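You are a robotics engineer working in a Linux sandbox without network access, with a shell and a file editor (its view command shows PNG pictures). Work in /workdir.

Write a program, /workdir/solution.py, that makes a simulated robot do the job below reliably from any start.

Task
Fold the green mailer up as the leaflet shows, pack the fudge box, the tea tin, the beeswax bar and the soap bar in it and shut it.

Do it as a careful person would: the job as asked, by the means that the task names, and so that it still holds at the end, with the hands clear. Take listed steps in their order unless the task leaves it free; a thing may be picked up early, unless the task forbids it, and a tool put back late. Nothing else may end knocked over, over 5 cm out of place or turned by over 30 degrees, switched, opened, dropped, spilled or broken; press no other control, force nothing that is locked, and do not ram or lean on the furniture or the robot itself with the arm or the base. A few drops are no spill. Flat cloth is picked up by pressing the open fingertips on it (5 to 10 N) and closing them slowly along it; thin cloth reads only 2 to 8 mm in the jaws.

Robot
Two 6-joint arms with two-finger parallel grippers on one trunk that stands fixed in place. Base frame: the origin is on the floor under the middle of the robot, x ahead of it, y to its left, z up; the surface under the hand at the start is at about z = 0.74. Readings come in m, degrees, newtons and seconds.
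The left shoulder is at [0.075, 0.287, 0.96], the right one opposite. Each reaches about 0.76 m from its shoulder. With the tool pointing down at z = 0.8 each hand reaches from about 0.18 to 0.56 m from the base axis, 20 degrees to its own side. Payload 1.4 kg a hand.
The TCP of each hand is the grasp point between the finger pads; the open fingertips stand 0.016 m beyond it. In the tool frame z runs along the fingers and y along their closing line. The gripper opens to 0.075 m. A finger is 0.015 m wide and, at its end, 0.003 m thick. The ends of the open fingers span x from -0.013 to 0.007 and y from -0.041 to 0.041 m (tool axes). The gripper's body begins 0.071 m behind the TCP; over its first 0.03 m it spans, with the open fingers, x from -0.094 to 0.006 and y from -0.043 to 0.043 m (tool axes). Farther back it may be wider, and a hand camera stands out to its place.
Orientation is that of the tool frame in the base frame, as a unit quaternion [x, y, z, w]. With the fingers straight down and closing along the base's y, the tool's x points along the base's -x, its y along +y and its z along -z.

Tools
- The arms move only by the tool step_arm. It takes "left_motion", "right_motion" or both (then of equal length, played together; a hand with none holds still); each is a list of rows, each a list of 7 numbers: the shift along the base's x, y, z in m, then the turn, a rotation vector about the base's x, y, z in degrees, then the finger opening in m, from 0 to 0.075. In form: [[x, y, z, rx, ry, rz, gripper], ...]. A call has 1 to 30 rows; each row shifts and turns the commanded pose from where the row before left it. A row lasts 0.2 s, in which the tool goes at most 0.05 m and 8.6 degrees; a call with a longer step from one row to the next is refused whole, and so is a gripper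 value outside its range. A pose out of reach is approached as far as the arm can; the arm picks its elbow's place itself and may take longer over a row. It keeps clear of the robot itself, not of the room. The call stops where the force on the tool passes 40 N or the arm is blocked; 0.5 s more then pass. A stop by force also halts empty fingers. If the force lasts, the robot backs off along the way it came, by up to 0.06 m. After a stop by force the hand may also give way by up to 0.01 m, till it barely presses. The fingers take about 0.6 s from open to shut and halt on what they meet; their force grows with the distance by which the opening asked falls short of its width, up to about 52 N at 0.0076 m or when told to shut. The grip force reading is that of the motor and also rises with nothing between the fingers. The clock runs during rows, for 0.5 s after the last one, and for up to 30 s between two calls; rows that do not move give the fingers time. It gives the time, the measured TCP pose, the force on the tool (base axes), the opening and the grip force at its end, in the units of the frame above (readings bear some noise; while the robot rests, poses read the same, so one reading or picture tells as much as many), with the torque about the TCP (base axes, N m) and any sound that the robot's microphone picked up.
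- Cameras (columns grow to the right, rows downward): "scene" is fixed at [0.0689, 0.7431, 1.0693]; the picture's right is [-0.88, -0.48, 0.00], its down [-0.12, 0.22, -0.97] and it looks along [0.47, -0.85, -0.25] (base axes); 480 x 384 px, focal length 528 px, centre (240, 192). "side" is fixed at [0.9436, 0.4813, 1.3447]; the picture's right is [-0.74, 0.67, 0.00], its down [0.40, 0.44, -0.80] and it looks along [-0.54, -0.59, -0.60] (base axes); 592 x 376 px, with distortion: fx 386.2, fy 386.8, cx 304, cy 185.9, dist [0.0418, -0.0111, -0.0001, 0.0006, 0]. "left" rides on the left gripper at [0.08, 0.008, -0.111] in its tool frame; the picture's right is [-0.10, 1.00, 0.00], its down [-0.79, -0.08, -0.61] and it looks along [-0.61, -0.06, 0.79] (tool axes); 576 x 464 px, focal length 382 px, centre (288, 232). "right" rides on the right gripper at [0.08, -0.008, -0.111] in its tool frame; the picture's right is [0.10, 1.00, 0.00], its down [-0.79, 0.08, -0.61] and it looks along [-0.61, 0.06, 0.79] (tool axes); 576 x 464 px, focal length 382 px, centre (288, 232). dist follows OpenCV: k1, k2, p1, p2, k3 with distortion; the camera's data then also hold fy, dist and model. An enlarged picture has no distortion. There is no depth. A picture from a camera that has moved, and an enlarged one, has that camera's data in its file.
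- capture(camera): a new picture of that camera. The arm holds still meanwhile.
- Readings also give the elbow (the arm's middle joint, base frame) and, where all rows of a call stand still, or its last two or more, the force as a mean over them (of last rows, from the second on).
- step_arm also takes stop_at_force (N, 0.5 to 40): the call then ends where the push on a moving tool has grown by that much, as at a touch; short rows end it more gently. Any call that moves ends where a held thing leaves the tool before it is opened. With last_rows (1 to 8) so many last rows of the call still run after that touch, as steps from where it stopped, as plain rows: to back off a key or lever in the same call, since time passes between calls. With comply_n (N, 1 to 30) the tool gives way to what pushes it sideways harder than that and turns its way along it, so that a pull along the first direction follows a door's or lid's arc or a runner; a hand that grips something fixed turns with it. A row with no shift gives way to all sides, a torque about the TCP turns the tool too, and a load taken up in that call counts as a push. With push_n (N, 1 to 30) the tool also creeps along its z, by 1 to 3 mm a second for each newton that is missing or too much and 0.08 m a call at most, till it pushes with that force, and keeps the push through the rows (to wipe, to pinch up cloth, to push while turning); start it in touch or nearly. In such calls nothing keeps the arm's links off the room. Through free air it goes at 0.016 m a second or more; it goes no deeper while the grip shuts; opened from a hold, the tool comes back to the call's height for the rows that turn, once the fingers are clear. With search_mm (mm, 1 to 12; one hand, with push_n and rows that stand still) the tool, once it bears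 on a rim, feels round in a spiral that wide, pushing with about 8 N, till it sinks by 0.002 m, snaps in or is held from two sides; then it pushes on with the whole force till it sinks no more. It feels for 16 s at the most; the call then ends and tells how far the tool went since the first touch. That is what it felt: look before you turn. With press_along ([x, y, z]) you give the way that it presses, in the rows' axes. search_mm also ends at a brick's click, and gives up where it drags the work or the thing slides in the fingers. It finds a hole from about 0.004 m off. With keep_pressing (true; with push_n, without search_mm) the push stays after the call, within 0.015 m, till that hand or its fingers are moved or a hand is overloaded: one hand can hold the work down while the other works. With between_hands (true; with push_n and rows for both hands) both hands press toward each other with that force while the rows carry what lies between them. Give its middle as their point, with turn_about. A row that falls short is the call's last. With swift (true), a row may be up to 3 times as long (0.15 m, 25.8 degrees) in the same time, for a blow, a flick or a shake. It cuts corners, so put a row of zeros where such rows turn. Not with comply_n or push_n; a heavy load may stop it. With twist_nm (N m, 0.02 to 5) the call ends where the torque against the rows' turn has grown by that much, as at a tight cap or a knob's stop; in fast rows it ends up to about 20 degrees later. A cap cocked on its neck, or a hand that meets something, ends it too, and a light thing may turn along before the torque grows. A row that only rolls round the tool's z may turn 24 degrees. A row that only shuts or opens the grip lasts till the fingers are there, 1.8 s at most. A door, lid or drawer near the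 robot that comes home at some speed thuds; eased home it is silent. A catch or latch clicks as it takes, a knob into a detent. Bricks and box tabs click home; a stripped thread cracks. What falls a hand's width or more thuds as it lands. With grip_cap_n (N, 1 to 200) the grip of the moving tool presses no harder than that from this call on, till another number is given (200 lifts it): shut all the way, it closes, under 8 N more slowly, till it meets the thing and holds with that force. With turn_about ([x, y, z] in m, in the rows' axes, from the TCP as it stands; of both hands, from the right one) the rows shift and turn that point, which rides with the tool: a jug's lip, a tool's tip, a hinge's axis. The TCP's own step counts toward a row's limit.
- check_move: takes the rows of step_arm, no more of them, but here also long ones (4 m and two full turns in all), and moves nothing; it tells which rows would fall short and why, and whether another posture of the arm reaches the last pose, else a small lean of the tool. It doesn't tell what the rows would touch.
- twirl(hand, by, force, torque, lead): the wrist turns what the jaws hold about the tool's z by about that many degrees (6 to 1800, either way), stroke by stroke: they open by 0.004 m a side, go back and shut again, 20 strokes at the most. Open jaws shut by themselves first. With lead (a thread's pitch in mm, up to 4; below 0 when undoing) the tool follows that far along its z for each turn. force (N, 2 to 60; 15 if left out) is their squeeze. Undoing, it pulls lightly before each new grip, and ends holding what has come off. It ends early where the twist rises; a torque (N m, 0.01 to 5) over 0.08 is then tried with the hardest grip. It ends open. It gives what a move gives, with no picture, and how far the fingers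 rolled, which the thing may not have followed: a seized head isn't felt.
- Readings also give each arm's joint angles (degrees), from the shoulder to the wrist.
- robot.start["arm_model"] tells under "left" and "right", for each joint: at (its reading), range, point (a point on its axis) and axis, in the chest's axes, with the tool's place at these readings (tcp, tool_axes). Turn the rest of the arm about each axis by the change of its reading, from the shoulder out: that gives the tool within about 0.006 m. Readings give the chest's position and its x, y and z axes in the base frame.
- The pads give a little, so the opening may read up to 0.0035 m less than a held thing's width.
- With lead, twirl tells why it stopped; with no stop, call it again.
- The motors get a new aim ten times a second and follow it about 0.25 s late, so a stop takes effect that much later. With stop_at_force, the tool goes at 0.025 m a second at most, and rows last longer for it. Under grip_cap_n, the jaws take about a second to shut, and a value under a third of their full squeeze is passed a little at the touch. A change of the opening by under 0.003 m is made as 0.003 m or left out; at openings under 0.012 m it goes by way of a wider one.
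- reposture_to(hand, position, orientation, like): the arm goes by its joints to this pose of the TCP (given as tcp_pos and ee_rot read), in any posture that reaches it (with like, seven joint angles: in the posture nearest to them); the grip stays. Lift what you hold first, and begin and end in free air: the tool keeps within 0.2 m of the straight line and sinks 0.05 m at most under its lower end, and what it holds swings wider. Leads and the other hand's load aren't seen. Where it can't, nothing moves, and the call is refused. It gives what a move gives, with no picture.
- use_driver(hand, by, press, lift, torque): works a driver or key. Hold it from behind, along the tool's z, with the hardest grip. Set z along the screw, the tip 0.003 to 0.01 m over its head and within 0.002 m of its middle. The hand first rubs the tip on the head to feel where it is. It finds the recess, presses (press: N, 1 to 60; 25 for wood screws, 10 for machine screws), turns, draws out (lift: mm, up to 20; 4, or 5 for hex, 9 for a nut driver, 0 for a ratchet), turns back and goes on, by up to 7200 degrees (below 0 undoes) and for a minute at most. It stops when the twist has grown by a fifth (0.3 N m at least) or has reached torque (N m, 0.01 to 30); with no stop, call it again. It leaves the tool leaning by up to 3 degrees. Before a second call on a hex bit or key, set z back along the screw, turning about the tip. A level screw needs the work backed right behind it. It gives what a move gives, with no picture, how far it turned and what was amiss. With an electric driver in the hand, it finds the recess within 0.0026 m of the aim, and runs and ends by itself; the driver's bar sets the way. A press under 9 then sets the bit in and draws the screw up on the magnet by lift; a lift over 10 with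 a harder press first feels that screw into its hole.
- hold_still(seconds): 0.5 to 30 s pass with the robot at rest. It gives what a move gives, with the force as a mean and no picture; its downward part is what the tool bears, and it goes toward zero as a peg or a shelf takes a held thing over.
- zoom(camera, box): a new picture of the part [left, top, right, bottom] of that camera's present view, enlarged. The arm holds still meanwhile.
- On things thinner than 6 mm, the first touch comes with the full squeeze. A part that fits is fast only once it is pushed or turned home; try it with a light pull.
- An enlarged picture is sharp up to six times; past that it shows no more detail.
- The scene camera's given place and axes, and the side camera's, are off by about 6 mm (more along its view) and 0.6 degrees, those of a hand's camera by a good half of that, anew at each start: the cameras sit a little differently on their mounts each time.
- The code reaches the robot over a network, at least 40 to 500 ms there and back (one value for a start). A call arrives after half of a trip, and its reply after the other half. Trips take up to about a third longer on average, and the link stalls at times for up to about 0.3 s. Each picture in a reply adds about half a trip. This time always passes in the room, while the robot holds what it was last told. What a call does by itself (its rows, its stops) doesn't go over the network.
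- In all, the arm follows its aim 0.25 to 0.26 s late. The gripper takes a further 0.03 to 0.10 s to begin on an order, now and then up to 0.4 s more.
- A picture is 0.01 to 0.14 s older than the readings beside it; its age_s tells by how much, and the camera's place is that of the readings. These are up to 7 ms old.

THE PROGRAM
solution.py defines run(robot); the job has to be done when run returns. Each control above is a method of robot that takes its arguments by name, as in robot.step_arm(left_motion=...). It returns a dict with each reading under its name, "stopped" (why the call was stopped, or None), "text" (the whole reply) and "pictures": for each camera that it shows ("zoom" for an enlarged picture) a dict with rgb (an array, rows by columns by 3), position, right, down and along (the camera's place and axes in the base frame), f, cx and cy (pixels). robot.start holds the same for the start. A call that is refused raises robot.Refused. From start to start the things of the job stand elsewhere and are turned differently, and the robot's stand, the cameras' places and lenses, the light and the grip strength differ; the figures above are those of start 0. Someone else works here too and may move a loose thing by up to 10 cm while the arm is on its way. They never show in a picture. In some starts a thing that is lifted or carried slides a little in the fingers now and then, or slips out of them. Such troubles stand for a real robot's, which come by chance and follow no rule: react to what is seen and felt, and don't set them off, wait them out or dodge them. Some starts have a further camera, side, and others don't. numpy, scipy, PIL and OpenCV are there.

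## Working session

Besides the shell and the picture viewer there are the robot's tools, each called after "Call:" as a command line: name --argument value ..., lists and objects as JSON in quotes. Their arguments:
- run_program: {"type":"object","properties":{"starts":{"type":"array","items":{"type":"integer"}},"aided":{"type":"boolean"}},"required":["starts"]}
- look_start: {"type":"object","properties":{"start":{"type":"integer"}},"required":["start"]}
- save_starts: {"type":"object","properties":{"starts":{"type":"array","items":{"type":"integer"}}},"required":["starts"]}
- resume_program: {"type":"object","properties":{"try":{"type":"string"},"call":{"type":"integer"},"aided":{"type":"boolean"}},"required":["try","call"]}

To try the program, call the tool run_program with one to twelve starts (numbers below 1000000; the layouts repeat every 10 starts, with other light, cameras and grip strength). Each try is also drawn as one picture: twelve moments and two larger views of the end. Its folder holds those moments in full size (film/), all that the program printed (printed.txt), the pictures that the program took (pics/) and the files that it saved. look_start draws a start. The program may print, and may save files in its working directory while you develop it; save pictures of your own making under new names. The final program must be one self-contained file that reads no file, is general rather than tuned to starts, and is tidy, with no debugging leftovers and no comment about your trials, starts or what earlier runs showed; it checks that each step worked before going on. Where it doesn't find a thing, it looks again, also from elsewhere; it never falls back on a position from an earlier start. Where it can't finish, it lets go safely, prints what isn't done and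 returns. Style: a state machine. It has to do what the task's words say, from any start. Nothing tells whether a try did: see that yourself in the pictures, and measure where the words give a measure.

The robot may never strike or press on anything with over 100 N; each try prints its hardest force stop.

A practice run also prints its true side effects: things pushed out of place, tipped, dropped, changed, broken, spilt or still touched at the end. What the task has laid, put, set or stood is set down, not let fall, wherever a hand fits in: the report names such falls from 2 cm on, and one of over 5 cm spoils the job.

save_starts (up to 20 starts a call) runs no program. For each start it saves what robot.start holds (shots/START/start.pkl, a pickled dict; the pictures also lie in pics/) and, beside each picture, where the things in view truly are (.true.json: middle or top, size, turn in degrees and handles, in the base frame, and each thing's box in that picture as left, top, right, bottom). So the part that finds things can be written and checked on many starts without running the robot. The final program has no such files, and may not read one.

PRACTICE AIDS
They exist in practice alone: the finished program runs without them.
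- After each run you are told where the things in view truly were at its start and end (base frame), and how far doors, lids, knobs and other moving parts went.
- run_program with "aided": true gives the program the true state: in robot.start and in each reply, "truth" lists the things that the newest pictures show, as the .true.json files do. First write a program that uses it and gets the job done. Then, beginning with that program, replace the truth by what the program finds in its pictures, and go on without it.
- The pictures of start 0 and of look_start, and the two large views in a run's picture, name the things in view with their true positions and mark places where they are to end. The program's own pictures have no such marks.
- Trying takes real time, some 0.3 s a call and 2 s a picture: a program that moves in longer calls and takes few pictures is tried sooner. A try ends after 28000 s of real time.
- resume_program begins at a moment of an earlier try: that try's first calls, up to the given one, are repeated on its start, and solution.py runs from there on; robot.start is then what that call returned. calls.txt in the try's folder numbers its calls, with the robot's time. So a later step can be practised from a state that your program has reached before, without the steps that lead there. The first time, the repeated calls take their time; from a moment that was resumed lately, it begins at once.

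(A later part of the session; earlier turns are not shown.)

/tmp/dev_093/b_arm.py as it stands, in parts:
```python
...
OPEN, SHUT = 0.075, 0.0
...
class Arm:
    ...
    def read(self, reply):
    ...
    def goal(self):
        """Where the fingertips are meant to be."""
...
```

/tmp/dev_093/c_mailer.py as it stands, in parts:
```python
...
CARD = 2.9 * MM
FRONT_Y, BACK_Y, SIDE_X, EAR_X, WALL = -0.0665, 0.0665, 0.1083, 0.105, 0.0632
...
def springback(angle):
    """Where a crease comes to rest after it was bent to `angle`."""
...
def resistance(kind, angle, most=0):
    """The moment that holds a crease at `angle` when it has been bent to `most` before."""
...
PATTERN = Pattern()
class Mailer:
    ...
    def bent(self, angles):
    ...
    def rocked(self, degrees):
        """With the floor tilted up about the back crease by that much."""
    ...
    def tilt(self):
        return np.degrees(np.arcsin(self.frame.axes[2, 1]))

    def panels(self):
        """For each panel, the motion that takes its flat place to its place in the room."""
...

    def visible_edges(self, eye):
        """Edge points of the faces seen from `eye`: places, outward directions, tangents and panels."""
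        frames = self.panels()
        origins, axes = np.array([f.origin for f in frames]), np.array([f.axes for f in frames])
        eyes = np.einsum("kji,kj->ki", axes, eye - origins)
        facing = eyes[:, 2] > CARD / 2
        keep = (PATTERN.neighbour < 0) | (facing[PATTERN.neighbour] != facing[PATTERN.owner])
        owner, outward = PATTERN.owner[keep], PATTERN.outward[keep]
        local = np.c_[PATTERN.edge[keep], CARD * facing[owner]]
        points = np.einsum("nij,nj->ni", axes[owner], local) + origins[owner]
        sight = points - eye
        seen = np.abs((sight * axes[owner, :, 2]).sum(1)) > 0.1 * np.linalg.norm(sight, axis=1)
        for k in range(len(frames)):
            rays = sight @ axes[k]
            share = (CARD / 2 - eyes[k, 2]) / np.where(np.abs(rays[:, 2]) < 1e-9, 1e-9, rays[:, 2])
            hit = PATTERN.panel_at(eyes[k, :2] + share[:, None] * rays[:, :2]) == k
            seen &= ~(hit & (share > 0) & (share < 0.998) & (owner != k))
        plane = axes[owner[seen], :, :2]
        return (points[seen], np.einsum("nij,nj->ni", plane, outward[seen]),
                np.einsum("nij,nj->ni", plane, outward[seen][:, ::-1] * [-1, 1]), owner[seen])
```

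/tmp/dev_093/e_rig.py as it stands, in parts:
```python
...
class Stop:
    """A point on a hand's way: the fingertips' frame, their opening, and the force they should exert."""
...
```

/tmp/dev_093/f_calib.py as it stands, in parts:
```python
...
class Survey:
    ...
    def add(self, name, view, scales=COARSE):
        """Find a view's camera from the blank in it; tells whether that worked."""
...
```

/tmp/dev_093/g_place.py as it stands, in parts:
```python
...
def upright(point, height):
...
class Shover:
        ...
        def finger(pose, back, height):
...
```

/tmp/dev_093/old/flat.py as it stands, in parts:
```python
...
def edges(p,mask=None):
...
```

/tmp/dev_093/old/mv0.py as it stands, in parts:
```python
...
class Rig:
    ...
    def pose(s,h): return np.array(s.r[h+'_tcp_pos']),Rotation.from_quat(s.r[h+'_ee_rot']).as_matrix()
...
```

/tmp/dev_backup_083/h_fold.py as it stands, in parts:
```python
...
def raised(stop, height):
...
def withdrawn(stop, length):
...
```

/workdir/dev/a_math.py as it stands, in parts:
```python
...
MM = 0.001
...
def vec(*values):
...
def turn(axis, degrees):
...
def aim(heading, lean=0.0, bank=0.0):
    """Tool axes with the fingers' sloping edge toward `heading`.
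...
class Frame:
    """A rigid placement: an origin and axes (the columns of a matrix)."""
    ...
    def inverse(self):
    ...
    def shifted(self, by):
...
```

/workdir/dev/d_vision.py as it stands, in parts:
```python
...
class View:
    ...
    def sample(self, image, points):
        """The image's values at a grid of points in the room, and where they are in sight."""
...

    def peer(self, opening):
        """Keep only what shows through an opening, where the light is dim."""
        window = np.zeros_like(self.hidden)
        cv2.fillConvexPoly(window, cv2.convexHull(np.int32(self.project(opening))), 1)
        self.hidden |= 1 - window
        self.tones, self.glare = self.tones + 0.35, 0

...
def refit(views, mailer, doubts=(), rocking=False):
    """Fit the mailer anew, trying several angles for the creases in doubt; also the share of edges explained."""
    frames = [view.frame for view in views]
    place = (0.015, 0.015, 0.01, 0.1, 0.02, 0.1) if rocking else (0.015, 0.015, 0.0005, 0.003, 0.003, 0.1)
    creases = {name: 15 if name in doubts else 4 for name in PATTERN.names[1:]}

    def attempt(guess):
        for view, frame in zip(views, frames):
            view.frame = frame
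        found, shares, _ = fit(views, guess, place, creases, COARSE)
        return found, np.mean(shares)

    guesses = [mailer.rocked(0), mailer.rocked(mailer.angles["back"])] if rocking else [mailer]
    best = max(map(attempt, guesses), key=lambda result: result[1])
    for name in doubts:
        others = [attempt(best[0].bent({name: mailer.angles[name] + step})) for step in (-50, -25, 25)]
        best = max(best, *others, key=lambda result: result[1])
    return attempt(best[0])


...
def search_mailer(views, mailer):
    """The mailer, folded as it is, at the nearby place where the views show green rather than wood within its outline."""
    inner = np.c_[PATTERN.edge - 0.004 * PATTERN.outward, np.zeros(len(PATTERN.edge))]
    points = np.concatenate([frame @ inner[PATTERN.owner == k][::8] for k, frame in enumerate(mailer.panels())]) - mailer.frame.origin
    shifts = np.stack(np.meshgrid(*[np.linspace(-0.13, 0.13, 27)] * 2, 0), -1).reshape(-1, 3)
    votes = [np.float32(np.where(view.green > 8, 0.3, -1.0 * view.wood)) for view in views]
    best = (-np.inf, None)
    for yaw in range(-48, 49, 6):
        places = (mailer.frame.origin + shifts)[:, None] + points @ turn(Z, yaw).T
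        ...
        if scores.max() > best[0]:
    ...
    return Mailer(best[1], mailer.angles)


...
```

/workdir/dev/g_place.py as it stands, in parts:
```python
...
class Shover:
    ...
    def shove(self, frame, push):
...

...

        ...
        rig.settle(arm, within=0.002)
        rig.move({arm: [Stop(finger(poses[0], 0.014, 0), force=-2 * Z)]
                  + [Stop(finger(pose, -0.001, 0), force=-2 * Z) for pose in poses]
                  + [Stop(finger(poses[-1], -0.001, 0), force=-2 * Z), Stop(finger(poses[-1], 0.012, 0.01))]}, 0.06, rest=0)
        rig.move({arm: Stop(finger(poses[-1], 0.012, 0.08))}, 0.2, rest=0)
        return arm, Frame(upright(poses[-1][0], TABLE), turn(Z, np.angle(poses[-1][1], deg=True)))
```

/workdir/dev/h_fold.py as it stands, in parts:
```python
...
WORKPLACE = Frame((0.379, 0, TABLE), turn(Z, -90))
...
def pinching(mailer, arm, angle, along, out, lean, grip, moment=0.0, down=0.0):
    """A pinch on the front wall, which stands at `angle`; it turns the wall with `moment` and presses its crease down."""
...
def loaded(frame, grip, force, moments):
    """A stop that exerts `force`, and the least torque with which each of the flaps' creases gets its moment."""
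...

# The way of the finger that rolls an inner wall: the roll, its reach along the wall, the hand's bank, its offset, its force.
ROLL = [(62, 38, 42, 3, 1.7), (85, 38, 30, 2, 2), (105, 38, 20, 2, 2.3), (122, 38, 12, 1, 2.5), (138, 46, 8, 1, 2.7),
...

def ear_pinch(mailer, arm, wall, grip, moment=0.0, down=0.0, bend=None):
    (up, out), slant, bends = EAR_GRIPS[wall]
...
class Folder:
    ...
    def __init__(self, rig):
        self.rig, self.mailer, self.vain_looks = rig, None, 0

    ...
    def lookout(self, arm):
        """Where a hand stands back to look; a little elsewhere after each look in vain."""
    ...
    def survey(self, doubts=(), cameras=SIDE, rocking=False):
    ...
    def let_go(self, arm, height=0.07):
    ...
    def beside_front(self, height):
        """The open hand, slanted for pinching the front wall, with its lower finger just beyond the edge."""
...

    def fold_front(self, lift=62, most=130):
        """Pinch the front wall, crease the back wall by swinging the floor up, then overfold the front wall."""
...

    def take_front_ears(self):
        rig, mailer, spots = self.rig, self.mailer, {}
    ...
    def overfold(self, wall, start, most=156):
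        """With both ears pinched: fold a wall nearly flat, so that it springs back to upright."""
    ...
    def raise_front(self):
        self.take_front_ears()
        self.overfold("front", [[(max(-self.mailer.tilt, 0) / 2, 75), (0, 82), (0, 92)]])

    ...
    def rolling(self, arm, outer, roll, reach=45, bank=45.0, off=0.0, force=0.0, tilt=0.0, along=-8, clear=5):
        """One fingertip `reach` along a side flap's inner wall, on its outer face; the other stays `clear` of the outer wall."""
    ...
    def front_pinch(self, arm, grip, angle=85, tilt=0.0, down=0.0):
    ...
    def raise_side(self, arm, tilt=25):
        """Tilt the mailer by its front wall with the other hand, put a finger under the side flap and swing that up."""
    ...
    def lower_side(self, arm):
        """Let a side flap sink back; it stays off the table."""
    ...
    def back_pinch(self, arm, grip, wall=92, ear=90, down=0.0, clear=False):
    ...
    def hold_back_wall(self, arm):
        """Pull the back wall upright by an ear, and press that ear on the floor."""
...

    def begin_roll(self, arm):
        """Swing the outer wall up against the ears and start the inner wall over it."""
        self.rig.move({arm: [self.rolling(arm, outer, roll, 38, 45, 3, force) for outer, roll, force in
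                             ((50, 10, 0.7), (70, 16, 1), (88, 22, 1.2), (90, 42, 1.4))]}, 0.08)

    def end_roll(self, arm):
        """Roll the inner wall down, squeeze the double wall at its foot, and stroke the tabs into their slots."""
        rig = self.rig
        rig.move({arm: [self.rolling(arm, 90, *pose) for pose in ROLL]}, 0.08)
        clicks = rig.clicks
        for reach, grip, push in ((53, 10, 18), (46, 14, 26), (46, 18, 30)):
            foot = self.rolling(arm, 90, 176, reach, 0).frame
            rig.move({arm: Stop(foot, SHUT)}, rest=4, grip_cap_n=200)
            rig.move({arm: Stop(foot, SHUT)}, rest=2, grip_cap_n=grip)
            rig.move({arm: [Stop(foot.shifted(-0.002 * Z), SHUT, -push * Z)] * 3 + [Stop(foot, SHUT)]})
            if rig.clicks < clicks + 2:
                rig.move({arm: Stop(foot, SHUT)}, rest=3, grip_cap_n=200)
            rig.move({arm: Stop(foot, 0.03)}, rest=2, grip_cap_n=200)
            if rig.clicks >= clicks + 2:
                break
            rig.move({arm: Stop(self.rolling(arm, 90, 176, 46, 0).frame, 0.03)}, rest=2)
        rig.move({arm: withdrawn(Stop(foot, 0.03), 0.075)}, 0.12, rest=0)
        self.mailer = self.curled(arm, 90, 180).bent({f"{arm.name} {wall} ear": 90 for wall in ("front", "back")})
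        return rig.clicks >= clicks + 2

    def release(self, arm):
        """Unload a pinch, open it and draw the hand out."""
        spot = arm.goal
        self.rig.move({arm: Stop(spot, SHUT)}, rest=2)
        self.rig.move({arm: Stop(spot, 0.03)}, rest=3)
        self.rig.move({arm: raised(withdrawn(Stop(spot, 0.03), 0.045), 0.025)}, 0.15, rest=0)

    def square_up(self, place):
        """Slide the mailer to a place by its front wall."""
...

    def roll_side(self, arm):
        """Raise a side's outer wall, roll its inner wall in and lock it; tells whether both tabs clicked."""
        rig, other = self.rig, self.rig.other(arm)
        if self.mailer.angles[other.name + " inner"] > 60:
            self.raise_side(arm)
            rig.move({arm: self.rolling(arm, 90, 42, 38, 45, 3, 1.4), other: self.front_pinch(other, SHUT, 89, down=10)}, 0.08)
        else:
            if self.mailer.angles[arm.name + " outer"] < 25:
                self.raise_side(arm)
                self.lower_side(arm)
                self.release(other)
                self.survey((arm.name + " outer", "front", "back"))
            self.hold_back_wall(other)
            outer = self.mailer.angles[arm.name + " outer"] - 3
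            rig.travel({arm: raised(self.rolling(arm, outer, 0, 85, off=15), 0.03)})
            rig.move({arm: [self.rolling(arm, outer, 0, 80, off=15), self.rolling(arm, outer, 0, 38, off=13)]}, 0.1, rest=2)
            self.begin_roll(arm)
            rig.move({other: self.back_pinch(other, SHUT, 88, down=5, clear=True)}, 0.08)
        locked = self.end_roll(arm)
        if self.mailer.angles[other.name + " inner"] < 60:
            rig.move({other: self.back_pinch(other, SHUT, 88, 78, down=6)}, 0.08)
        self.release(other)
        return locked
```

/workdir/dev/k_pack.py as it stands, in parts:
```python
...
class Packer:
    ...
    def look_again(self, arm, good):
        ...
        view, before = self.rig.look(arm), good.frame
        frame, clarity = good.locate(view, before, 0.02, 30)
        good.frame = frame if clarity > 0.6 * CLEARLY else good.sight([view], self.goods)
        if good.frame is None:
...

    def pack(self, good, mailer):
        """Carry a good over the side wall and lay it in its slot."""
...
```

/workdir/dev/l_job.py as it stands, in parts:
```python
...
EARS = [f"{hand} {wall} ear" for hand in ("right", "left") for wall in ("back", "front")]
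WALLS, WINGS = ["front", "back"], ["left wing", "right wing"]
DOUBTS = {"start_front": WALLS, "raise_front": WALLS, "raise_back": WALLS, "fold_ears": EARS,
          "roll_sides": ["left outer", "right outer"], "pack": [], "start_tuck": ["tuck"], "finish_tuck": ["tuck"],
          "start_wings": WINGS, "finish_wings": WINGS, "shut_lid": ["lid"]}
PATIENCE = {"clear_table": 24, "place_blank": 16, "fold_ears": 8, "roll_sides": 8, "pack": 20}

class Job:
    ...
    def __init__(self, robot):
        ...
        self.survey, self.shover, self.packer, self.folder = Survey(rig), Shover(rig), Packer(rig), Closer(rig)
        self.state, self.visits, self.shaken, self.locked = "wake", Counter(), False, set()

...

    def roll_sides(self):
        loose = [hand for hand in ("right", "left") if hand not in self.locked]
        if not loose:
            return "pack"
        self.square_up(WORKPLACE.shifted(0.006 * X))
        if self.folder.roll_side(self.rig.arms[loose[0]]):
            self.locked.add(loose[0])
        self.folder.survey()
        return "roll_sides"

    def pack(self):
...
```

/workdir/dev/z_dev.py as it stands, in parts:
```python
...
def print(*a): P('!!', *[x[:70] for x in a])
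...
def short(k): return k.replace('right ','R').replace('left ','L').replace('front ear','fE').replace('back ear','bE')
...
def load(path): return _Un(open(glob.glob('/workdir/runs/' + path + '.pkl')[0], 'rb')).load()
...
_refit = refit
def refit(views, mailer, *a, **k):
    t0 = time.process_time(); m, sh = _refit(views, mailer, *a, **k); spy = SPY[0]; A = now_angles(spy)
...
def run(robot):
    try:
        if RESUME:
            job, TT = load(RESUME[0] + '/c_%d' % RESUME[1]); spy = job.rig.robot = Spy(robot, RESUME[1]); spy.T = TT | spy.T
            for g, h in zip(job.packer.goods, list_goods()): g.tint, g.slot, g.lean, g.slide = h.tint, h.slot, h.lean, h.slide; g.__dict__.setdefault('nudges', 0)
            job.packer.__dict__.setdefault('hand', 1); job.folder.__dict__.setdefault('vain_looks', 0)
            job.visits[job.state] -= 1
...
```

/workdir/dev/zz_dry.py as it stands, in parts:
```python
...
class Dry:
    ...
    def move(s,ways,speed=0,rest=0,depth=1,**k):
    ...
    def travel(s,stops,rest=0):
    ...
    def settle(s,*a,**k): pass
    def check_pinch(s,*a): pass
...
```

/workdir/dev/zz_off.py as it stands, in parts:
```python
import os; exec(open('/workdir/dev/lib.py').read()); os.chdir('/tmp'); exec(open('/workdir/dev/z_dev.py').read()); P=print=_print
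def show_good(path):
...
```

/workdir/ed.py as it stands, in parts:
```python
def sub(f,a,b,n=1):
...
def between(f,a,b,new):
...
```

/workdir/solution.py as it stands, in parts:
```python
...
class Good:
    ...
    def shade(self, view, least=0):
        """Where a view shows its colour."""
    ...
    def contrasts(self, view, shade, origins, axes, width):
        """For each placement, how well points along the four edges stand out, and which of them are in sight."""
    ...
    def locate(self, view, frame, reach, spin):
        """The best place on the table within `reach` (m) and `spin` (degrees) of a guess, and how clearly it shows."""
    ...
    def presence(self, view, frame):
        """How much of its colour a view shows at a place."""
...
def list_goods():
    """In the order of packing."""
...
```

```bash
cd /workdir; cat > /tmp/e.py <<'EOF'
from ed import *
# tilt sign
sub('c_mailer.py', "return np.degrees(np.arcsin(self.frame.axes[2, 1]))", "return -np.degrees(np.arcsin(self.frame.axes[2, 1]))")
sub('h_fold.py', '''        self.overfold("front", [[(max(-self.mailer.tilt, 0) / 2, 75), (0, 82), (0, 92)]])''',
'''        landing = [[(self.mailer.tilt / 2, 72), (3, 75)], [(0.1, 77)]] if self.mailer.tilt > 4 else []
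        self.overfold("front", landing + [[(0, 78), (0, 84), (0, 92)]])''')
# fold_front
between('h_fold.py', '    def fold_front(self', '    def take_front_ears', '''    def fold_front(self, lift=67, most=130):
        """Pinch the front wall, crease the back wall by swinging the floor up, then overfold the front wall."""
        rig, arm = self.rig, self.rig.right
        mailer = self.mailer.rocked(0)

        def pinch(angle, out, grip, moment=0.0, down=0.0):
            return pinching(mailer, arm, angle, 65, out, 33, grip, moment, down)

        def lifted(tilt, angle=42, most=0):
            state, moment = mailer.rocked(tilt), resistance("front", angle, 62)
            force = state.frame.axes @ vec(0, 3 * (not most), (resistance("back", tilt, most) - moment) / (2 * BACK_Y))
            return loaded(pinching(state, arm, angle, 65, held, 33, SHUT).frame, SHUT, force, [(state.flap("front"), moment)])

        rig.move({arm: [self.beside_front(0.04), self.beside_front(0.012)]}, 0.1)
        rig.settle(arm, within=0.002)
        rig.move({arm: [pinch(62, 30, 0.06), pinch(62, 30, 0.025)]}, 0.08)
        for out in (30, 24, 18):    # till the floor is felt on the table, which tells where the wall is held
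            rig.move({arm: pinch(62, out, SHUT, 0.35, 5)}, 0.06, rest=3)
            if arm.push[2] < -9:
                break
        rig.check_pinch(arm)
        held = np.clip((mailer.flap("front", 62).inverse() @ arm.tip.origin)[1] / MM, 16, 45)
        rig.move({arm: [lifted(20, 55), lifted(35, 48), lifted(50), lifted(lift)]}, 0.1, rest=2)
        rig.move({arm: [lifted(48, most=lift), lifted(springback(lift), most=lift)]}, 0.1)
        self.let_go(rig.left)
        rig.move({rig.left: self.lookout(rig.left)}, 0.25)
        rig.move({arm: [lifted(12, 52, lift), lifted(4, 58, lift), pinch(62, held, SHUT, 0.35, 5)]}, 0.1)
        rig.move({arm: [pinch(angle, held, SHUT, min(0.8, angle / 120), min(16, angle / 6)) for angle in np.linspace(70, most, 6)]}, 0.1, rest=2)
        rest = most - 46
        rig.move({arm: [pinch(rest + 25, held, SHUT, 0.45, 12), pinch(rest + 10, held, SHUT, 0.2, 7), pinch(rest, held, SHUT, 0, 2)]}, 0.1)
        rig.move({arm: pinch(rest, held, 0.04)}, 0.1, rest=3)
        rig.move({arm: [pinch(rest, 90, 0.04), raised(pinch(rest, 90, 0.04), 0.06)]}, 0.15, rest=0)
        self.mailer = mailer.bent({"front": rest, "back": springback(lift) - 7})

''')
# shove
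between('g_place.py', '''        rig.move({arm: [Stop(finger(poses[0], 0.014, 0), force=-2 * Z)]''', '''        rig.move({arm: Stop(finger(poses[-1], 0.012, 0.08))}''', '''        rig.move({arm: Stop(finger(poses[0], 0.014, 0), force=-2 * Z)}, 0.03, rest=2)
        level = (arm.tip.origin - arm.goal.origin)[2].clip(-0.001, 0.008) - 0.001
        rig.move({arm: [Stop(finger(pose, -0.001, level), force=-2 * Z) for pose in poses + poses[-1:]]
                  + [Stop(finger(poses[-1], 0.012, 0.01 + level))]}, 0.06, rest=0)
''')
# side states in the fit
sub('d_vision.py', '''def refit(views''', '''def rivals(mailer, name):
    """Other likely angles for a crease in doubt; a side flap is flat, raised, sprung back from a roll, or locked."""
    if name.endswith("outer"):
        creases = [name.replace("outer", part) for part in ("outer", "top", "inner")]
        return [dict(zip(creases, angles)) for angles in ((0, 0, 0), (38, 3, 3), (52, 42, 60), (90, 80, 100))]
    return [{name: mailer.angles[name] + step} for step in (-50, -25, 25)]


def refit(views''')
sub('d_vision.py', '''        others = [attempt(best[0].bent({name: mailer.angles[name] + step})) for step in (-50, -25, 25)]
''', '''        others = [attempt(best[0].bent(angles)) for angles in rivals(mailer, name)]
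''')
# roll
between('h_fold.py', '# The way of the finger that rolls', 'def ear_pinch', '''# The way of the finger that rolls an inner wall: the roll, its reach along the wall, the hand's bank and its offset.
# It slides down the wall all the while, which makes the narrow top strip turn with it.
ROLL = [(42, 24, 45, 3), (62, 28, 42, 3), (85, 33, 30, 2), (105, 38, 20, 2), (122, 44, 12, 1), (138, 49, 8, 1), (152, 54, 5, 0), (162, 56, 3, 0)]
ROLL_AGAIN = [(105, 18, 25, 2), (122, 24, 14, 1), (138, 32, 8, 1), (152, 44, 5, 0), (162, 56, 3, 0)]


''')
between('h_fold.py', '    def begin_roll', '''        clicks = rig.clicks''', '''    def begin_roll(self, arm):
        """Swing a raised side flap up against the ears; returns the rest of the way for rolling it."""
        rig, (outer, top, inner) = self.rig, (self.mailer.angles[f"{arm.name} {part}"] for part in ("outer", "top", "inner"))
        if top + inner < 55:
            rig.travel({arm: raised(self.rolling(arm, outer - 3, 0, 85, off=15), 0.03)})
            rig.move({arm: [self.rolling(arm, outer - 3, 0, reach, off=14) for reach in (80, 34)]}, 0.1, rest=2)
            rig.move({arm: [self.rolling(arm, *pose, 45, 3, force) for *pose, force in ((50, 10, 32, 1), (70, 16, 27, 2), (88, 22, 22, 3))]}, 0.08)
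            return ROLL
        spot = self.cupping(arm, outer, 55, OPEN, 6) if outer < 75 else Stop(self.rolling(arm, 90, 176, 46, 0).frame, 0.035)
        rig.travel({arm: raised(withdrawn(spot, 0.07), 0.02)})
        rig.move({arm: withdrawn(spot, 0.06)}, 0.1, rest=2)
        rig.settle(arm, within=0.003)
        rig.move({arm: spot}, 0.08)
        if outer >= 75:
            return []
        rig.move({arm: [self.cupping(arm, (outer + 88) / 2, 48, OPEN, 0, 3), self.cupping(arm, 88, 35, 0.07, 0, 6)]}, 0.08)
        return ROLL_AGAIN

    def cupping(self, arm, outer, bank, gap, off, force=0.0):
        """One fingertip on a side flap's outer wall, the other above its curled inner wall."""
        flap, lying = (self.mailer.rocked(0).flap(arm.name + " outer", angle) for angle in (outer, 0))
        axes, tip = lying.axes @ turn(X, -bank), flap @ vec(-0.008, 0.038, -CARD / 2 - (2 + off) * MM)
        frame, push = Frame(tip - gap / 2 * axes[:, 1], axes @ aim(0, 24)), force * flap.axes[:, 2]
        return Stop(frame, gap, push, np.cross(tip - frame.origin, push))

    def end_roll(self, arm, way):
        """Roll the inner wall down, squeeze the double wall at its foot, and stroke the tabs into their slots."""
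        rig = self.rig
        if way:
            rig.move({arm: [self.rolling(arm, 90, *pose, 110 / pose[1]) for pose in way]}, 0.08)
''')
between('h_fold.py', '    def roll_side(self', None, '''    def roll_side(self, arm):
        """Raise a side's outer wall, roll its inner wall in and lock it; tells whether both tabs clicked.

        Till the first side is locked the back wall leans in, and the other hand has to hold it upright.
        """
        rig, other, angles = self.rig, self.rig.other(arm), self.mailer.angles
        first, lying = angles[other.name + " outer"] < 75, angles[arm.name + " outer"] < 25
        if lying:
            self.raise_side(arm)
        if lying and first:
            self.lower_side(arm)
            self.release(other)
            return False
        if first:
            self.hold_back_wall(other)
            way = self.begin_roll(arm)
            rig.move({other: self.back_pinch(other, SHUT, 88, down=5, clear=True)}, 0.08)
        elif lying:
            way = ROLL
            rig.move({arm: self.rolling(arm, 89, 22, 22, 45, 3, 3), other: self.front_pinch(other, SHUT, 89, down=10)}, 0.08)
        else:
            rig.pinch({other: self.front_pinch(other, 0.04, angles["front"])})
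            rig.move({other: self.front_pinch(other, SHUT, 89, down=10)}, 0.08)
            way = self.begin_roll(arm)
        locked = self.end_roll(arm, way)
        if first:
            rig.move({other: self.back_pinch(other, SHUT, 88, 78, down=6)}, 0.08)
        self.release(other)
        return locked
''')
sub('l_job.py', '''            self.locked.add(loose[0])
        self.folder.survey()
''', '''            self.locked.add(loose[0])
        self.folder.survey(() if loose[0] in self.locked else (loose[0] + " outer", *WALLS))
''')
sub('l_job.py', '"roll_sides": 8', '"roll_sides": 10')
# local balance
sub('d_vision.py', '''    def peer(self''', '''    def balance(self, point):
        """Judge colours by the table round a point."""
        ring = np.stack(np.meshgrid(*[np.linspace(-0.08, 0.08, 17)] * 2, 0), -1)[:, :, 0]
        tones, seen = self.sample(self.tones, point + ring)
        bare = seen & (self.sample(np.uint8(self.wood), point + ring)[0] > 0) & (np.linalg.norm(ring, axis=-1) > 0.05)
        if bare.sum() > 20:
            self.tones = self.tones - np.median(tones[bare], 0)

    def peer(self''')
sub('z_dev.py', "        if RESUME:\n", "        if RESUME and robot.start['time_s'] > 1:\n")
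EOF
python3 /tmp/e.py; cat > /tmp/b.py <<'EOF'
exec(open('/workdir/dev/zz_off.py').read())
for f in sorted(glob.glob('/workdir/runs/09[0-9]*/g_*.pkl')):
    v,fr,reach,spin,free,name=load(f[14:-4]); g=[g for g in list_goods() if g.name==name][0]; a,c=g.locate(v,fr,reach,spin)
    v=load(f[14:-4])[0]; v.balance(fr.origin); b,c2=g.locate(v,fr,reach,spin); d=np.linalg.norm(a.origin-b.origin)*1000
    if min(c,c2)<.45 or d>2: print(f[14:-4],name[:4],f'{c:.2f} {c2:.2f} {d:.0f}',end='; ')
print()
for p in ('094_start45/v_365','094_start45/v_390','094_start45/v_328','093_start31/v_400','093_start31/v_372','093_start31/v_448'):
    try: vs,m,a,k,A=load(p)
    except Exception: print(p,'-'); continue
    m2,sh=_refit(vs,m,('right outer','left outer','front','back')); print(p,round(sh,2),{short(k):(round(v),round(A.get(k,-1))) for k,v in m2.angles.items() if k.split()[-1] in('outer','top','inner','front','back')})
EOF
python3 /tmp/b.py; ls runs/094_start45/v_* | tr '\n' ' '
```

```text
090_start4/g_426 bees 0.00 0.00 0; 090_start4/g_443 tea  0.55 0.35 0; 090_start4/g_479 tea  0.53 0.36 0; 090_start4/g_513 tea  0.51 0.31 0; 091_start4/g_443 tea  0.57 0.37 0; 093_start32/g_115 bees 0.34 0.46 0; 093_start32/g_173 bees 0.42 0.49 0; 093_start32/g_205 bees 0.42 0.48 0; 093_start32/g_237 bees 0.30 0.46 0; 093_start32/g_264 bees 0.34 0.46 0; 093_start32/g_293 bees 0.18 0.30 0; 093_start32/g_323 bees 0.16 0.26 0; 093_start32/g_352 bees 0.22 0.36 0; 093_start32/g_381 bees 0.27 0.30 0; 093_start32/g_84 bees 0.41 0.49 0; 093_start33/g_49 bees 0.00 0.00 0; 094_start42/g_103 bees 0.18 0.22 0; 094_start42/g_135 bees 0.12 0.19 0; 094_start42/g_161 bees 0.23 0.27 0; 094_start42/g_50 bees 0.04 0.10 0; 094_start42/g_76 bees 0.08 0.16 0; 
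094_start45/v_365 0.53 {'front': (83, -1), 'back': (76, -1), 'Louter': (0, -1), 'Ltop': (0, 0), 'Linner': (1, 0), 'Router': (50, 51), 'Rtop': (43, 33), 'Rinner': (61, 72)}
094_start45/v_390 0.47 {'front': (84, -1), 'back': (76, -1), 'Louter': (-1, -1), 'Ltop': (1, 0), 'Linner': (0, 0), 'Router': (4, 52), 'Rtop': (0, 33), 'Rinner': (0, 72)}
094_start45/v_328 0.56 {'front': (84, -1), 'back': (62, -1), 'Louter': (-1, 0), 'Ltop': (1, 0), 'Linner': (0, 0), 'Router': (39, 38), 'Rtop': (0, 1), 'Rinner': (0, 1)}
093_start31/v_400 0.61 {'front': (84, -1), 'back': (88, -1), 'Louter': (-1, -1), 'Ltop': (1, 0), 'Linner': (1, 0), 'Router': (90, 90), 'Rtop': (42, 79), 'Rinner': (61, 100)}
093_start31/v_372 0.61 {'front': (85, -1), 'back': (63, -1), 'Louter': (-1, -1), 'Ltop': (0, 0), 'Linner': (1, 0), 'Router': (41, 40), 'Rtop': (2, 1), 'Rinner': (1, 1)}
093_start31/v_448 0.62 {'front': (87, -1), 'back': (88, -1), 'Louter': (93, 90), 'Ltop': (90, 80), 'Linner': (90, 99), 'Router': (88, 90), 'Rtop': (51, 79), 'Rinner': (66, 100)}
runs/094_start45/v_149.pkl runs/094_start45/v_158.pkl runs/094_start45/v_167.pkl runs/094_start45/v_177.pkl runs/094_start45/v_185.pkl runs/094_start45/v_204.pkl runs/094_start45/v_223.pkl runs/094_start45/v_251.pkl runs/094_start45/v_278.pkl runs/094_start45/v_308.pkl runs/094_start45/v_328.pkl runs/094_start45/v_365.pkl runs/094_start45/v_390.pkl runs/094_start45/v_416.pkl runs/094_start45/v_428.pkl runs/094_start45/v_450.pkl runs/094_start45/v_461.pkl runs/094_start45/v_486.pkl runs/094_start45/v_497.pkl 
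```

```bash
cd /workdir; cat > /tmp/e.py <<'EOF'
from ed import *
sub('c_mailer.py', '''    def visible_edges(''', '''    def hem(self):
        """Points on the card, a little inside the panels' edges."""
        inner = np.c_[PATTERN.edge - 0.004 * PATTERN.outward, np.zeros(len(PATTERN.edge))]
        return np.concatenate([frame @ inner[PATTERN.owner == k][::8] for k, frame in enumerate(self.panels())])

    def visible_edges(''')
between('d_vision.py', "    inner = np.c_[PATTERN.edge - 0.004", "    shifts = np.stack", "    points = mailer.hem() - mailer.frame.origin\n")
sub('d_vision.py', '''        return found, np.mean(shares)
''', '''        on_wood = [np.prod(view.sample(np.uint8(view.wood), found.hem()[None]), axis=0).mean() for view in views]
        return found, np.mean(shares) - 2 * np.mean(on_wood)
''')
sub('d_vision.py', '''also the share of edges explained."""
    frames''', '''also how well it agrees with the views."""
    frames''')
sub('k_pack.py', '''        frame, clarity = good.locate(view, before, 0.02, 30)
''', '''        view.balance(before.origin)
        frame, clarity = good.locate(view, before, 0.02, 30)
''')
sub('h_fold.py', "self.rig, self.mailer, self.vain_looks = rig, None, 0", "self.rig, self.mailer, self.vain_looks, self.locked = rig, None, 0, set()")
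sub('h_fold.py', '''        rig = self.rig
        views = [rig.look''', '''        rig, doubts = self.rig, [name for name in doubts if name not in self.locked]
        views = [rig.look''')
sub('h_fold.py', '''        """Raise a side's outer wall, roll its inner wall in and lock it; tells whether both tabs clicked.
''', '''        """Raise a side's outer wall, roll its inner wall in and lock it.
''')
sub('h_fold.py', '''first, lying = angles[other.name + " outer"] < 75, angles''', '''first, lying = not self.locked, angles''')
sub('h_fold.py', '''            self.release(other)
            return False
''', '''            return self.release(other)
''')
sub('h_fold.py', '''        locked = self.end_roll(arm, way)
''', '''        if self.end_roll(arm, way):
            self.locked.add(arm.name + " outer")
''')
sub('h_fold.py', '''        self.release(other)
        return locked
''', '''        self.release(other)
''')
sub('h_fold.py', '''and stroke the tabs into their slots."""''', '''and stroke the tabs home; tells whether both clicked."""''')
between('l_job.py', '    def roll_sides(self', '    def pack(self', '''    def roll_sides(self):
        loose = [name for name in SIDE_WALLS if name not in self.folder.locked]
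        if not loose:
            return "pack"
        self.square_up(WORKPLACE.shifted(0.006 * X))
        self.folder.roll_side(self.rig.arms[loose[0].split()[0]])
        self.folder.survey((loose[0], *WALLS))
        return "roll_sides"

''')
sub('l_job.py', '''WALLS, WINGS = ["front", "back"], ["left wing", "right wing"]''', '''WALLS, SIDE_WALLS, WINGS = ["front", "back"], ["right outer", "left outer"], ["left wing", "right wing"]''')
sub('l_job.py', '''"roll_sides": ["left outer", "right outer"]''', '''"roll_sides": SIDE_WALLS + WALLS''')
sub('l_job.py', '''self.state, self.visits, self.shaken, self.locked = "wake", Counter(), False, set()''', '''self.state, self.visits, self.shaken = "wake", Counter(), False''')
sub('z_dev.py', "job.folder.__dict__.setdefault('vain_looks', 0)", "job.folder.__dict__.setdefault('vain_looks', 0); job.folder.__dict__.setdefault('locked', {h+' outer' for h in getattr(job,'locked',())})")
EOF
python3 /tmp/e.py; cat > /tmp/b.py <<'EOF'
exec(open('/workdir/dev/zz_off.py').read())
for p in ('094_start45/v_365','094_start45/v_390','094_start45/v_416','094_start45/v_428','094_start45/v_450','094_start45/v_328','093_start31/v_400','093_start31/v_372'):
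    vs,m,a,k,A=load(p)
    m2,sh=_refit(vs,m,('right outer','left outer','front','back')); print(p,round(sh,2),{short(k):(round(v),round(A.get(k,-1))) for k,v in m2.angles.items() if k.split()[-1] in('outer','top','inner') and 'right' in k})
for f in sorted(glob.glob('/workdir/runs/093_start31/v_*.pkl'))+sorted(glob.glob('/workdir/runs/094_start4[05]/v_[12]*.pkl')):
    vs,m,a,k,A=load(f[14:-4]); m2,sh=_refit(vs,m,*a,**k); w=np.mean([np.prod(view.sample(np.uint8(view.wood), m2.hem()[None]), axis=0).mean() for view in vs]); print(f[-7:-4],f'{sh:.2f}/{w:.3f}',end=' ')
for p in ('094_start42/g_50','094_start42/g_76','093_start32/g_323'):
    v,fr,reach,spin,free,name=load(p); g=list_goods()[0]; v.balance(fr.origin); f,c=g.locate(v,fr,reach,spin)
    (contrast,), (seen,) = g.contrasts(v, g.shade(v,v.glare), f.origin[None], f.axes[None], 6 * MM); print('\n',p,c,g.presence(v,f),np.round(np.median(contrast,1)*100),end='')
EOF
python3 /tmp/b.py
```

```text
094_start45/v_365 0.35 {'Router': (50, 51), 'Rtop': (43, 33), 'Rinner': (61, 72)}
094_start45/v_390 0.3 {'Router': (52, 52), 'Rtop': (46, 33), 'Rinner': (91, 72)}
094_start45/v_416 0.27 {'Router': (52, 52), 'Rtop': (36, 33), 'Rinner': (70, 72)}
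094_start45/v_428 0.36 {'Router': (50, 50), 'Rtop': (42, 32), 'Rinner': (62, 72)}
094_start45/v_450 0.29 {'Router': (52, 52), 'Rtop': (43, 33), 'Rinner': (61, 72)}
094_start45/v_328 0.42 {'Router': (39, 38), 'Rtop': (1, 1), 'Rinner': (0, 1)}
093_start31/v_400 0.43 {'Router': (88, 90), 'Rtop': (80, 79), 'Rinner': (100, 100)}
093_start31/v_372 0.47 {'Router': (41, 40), 'Rtop': (2, 1), 'Rinner': (1, 1)}
232 0.83/0.029 240 0.80/0.033 258 0.57/0.082 274 0.74/0.008 300 0.64/0.063 326 0.65/0.035 353 0.58/0.045 372 0.47/0.066 400 0.47/0.073 422 0.46/0.081 448 0.38/0.115 459 0.47/0.086 477 0.35/0.105 498 0.30/0.094 519 0.34/0.099 540 0.29/0.148 560 0.11/0.240 583 0.15/0.190 599 0.17/0.191 614 0.25/0.164 637 -0.03/0.156 639 -0.04/0.151 208 0.72/0.018 218 0.69/0.024 235 0.72/0.033 256 0.52/0.046 268 0.49/0.057 279 0.50/0.056 149 0.81/0.007 158 0.79/0.009 167 0.80/0.007 177 0.81/0.013 185 0.77/0.019 204 0.40/0.099 223 0.75/0.023 251 0.58/0.053 278 0.59/0.034 
 094_start42/g_50 0.0950826661586519 0.3439032 [ 10.  87. 100.   0.]
 094_start42/g_76 0.15976696165265025 0.37052172 [ 16.  90. 100.   0.]
 093_start32/g_323 0.26444095488149344 0.33308044 [ 26.  84. 100.   0.]
```

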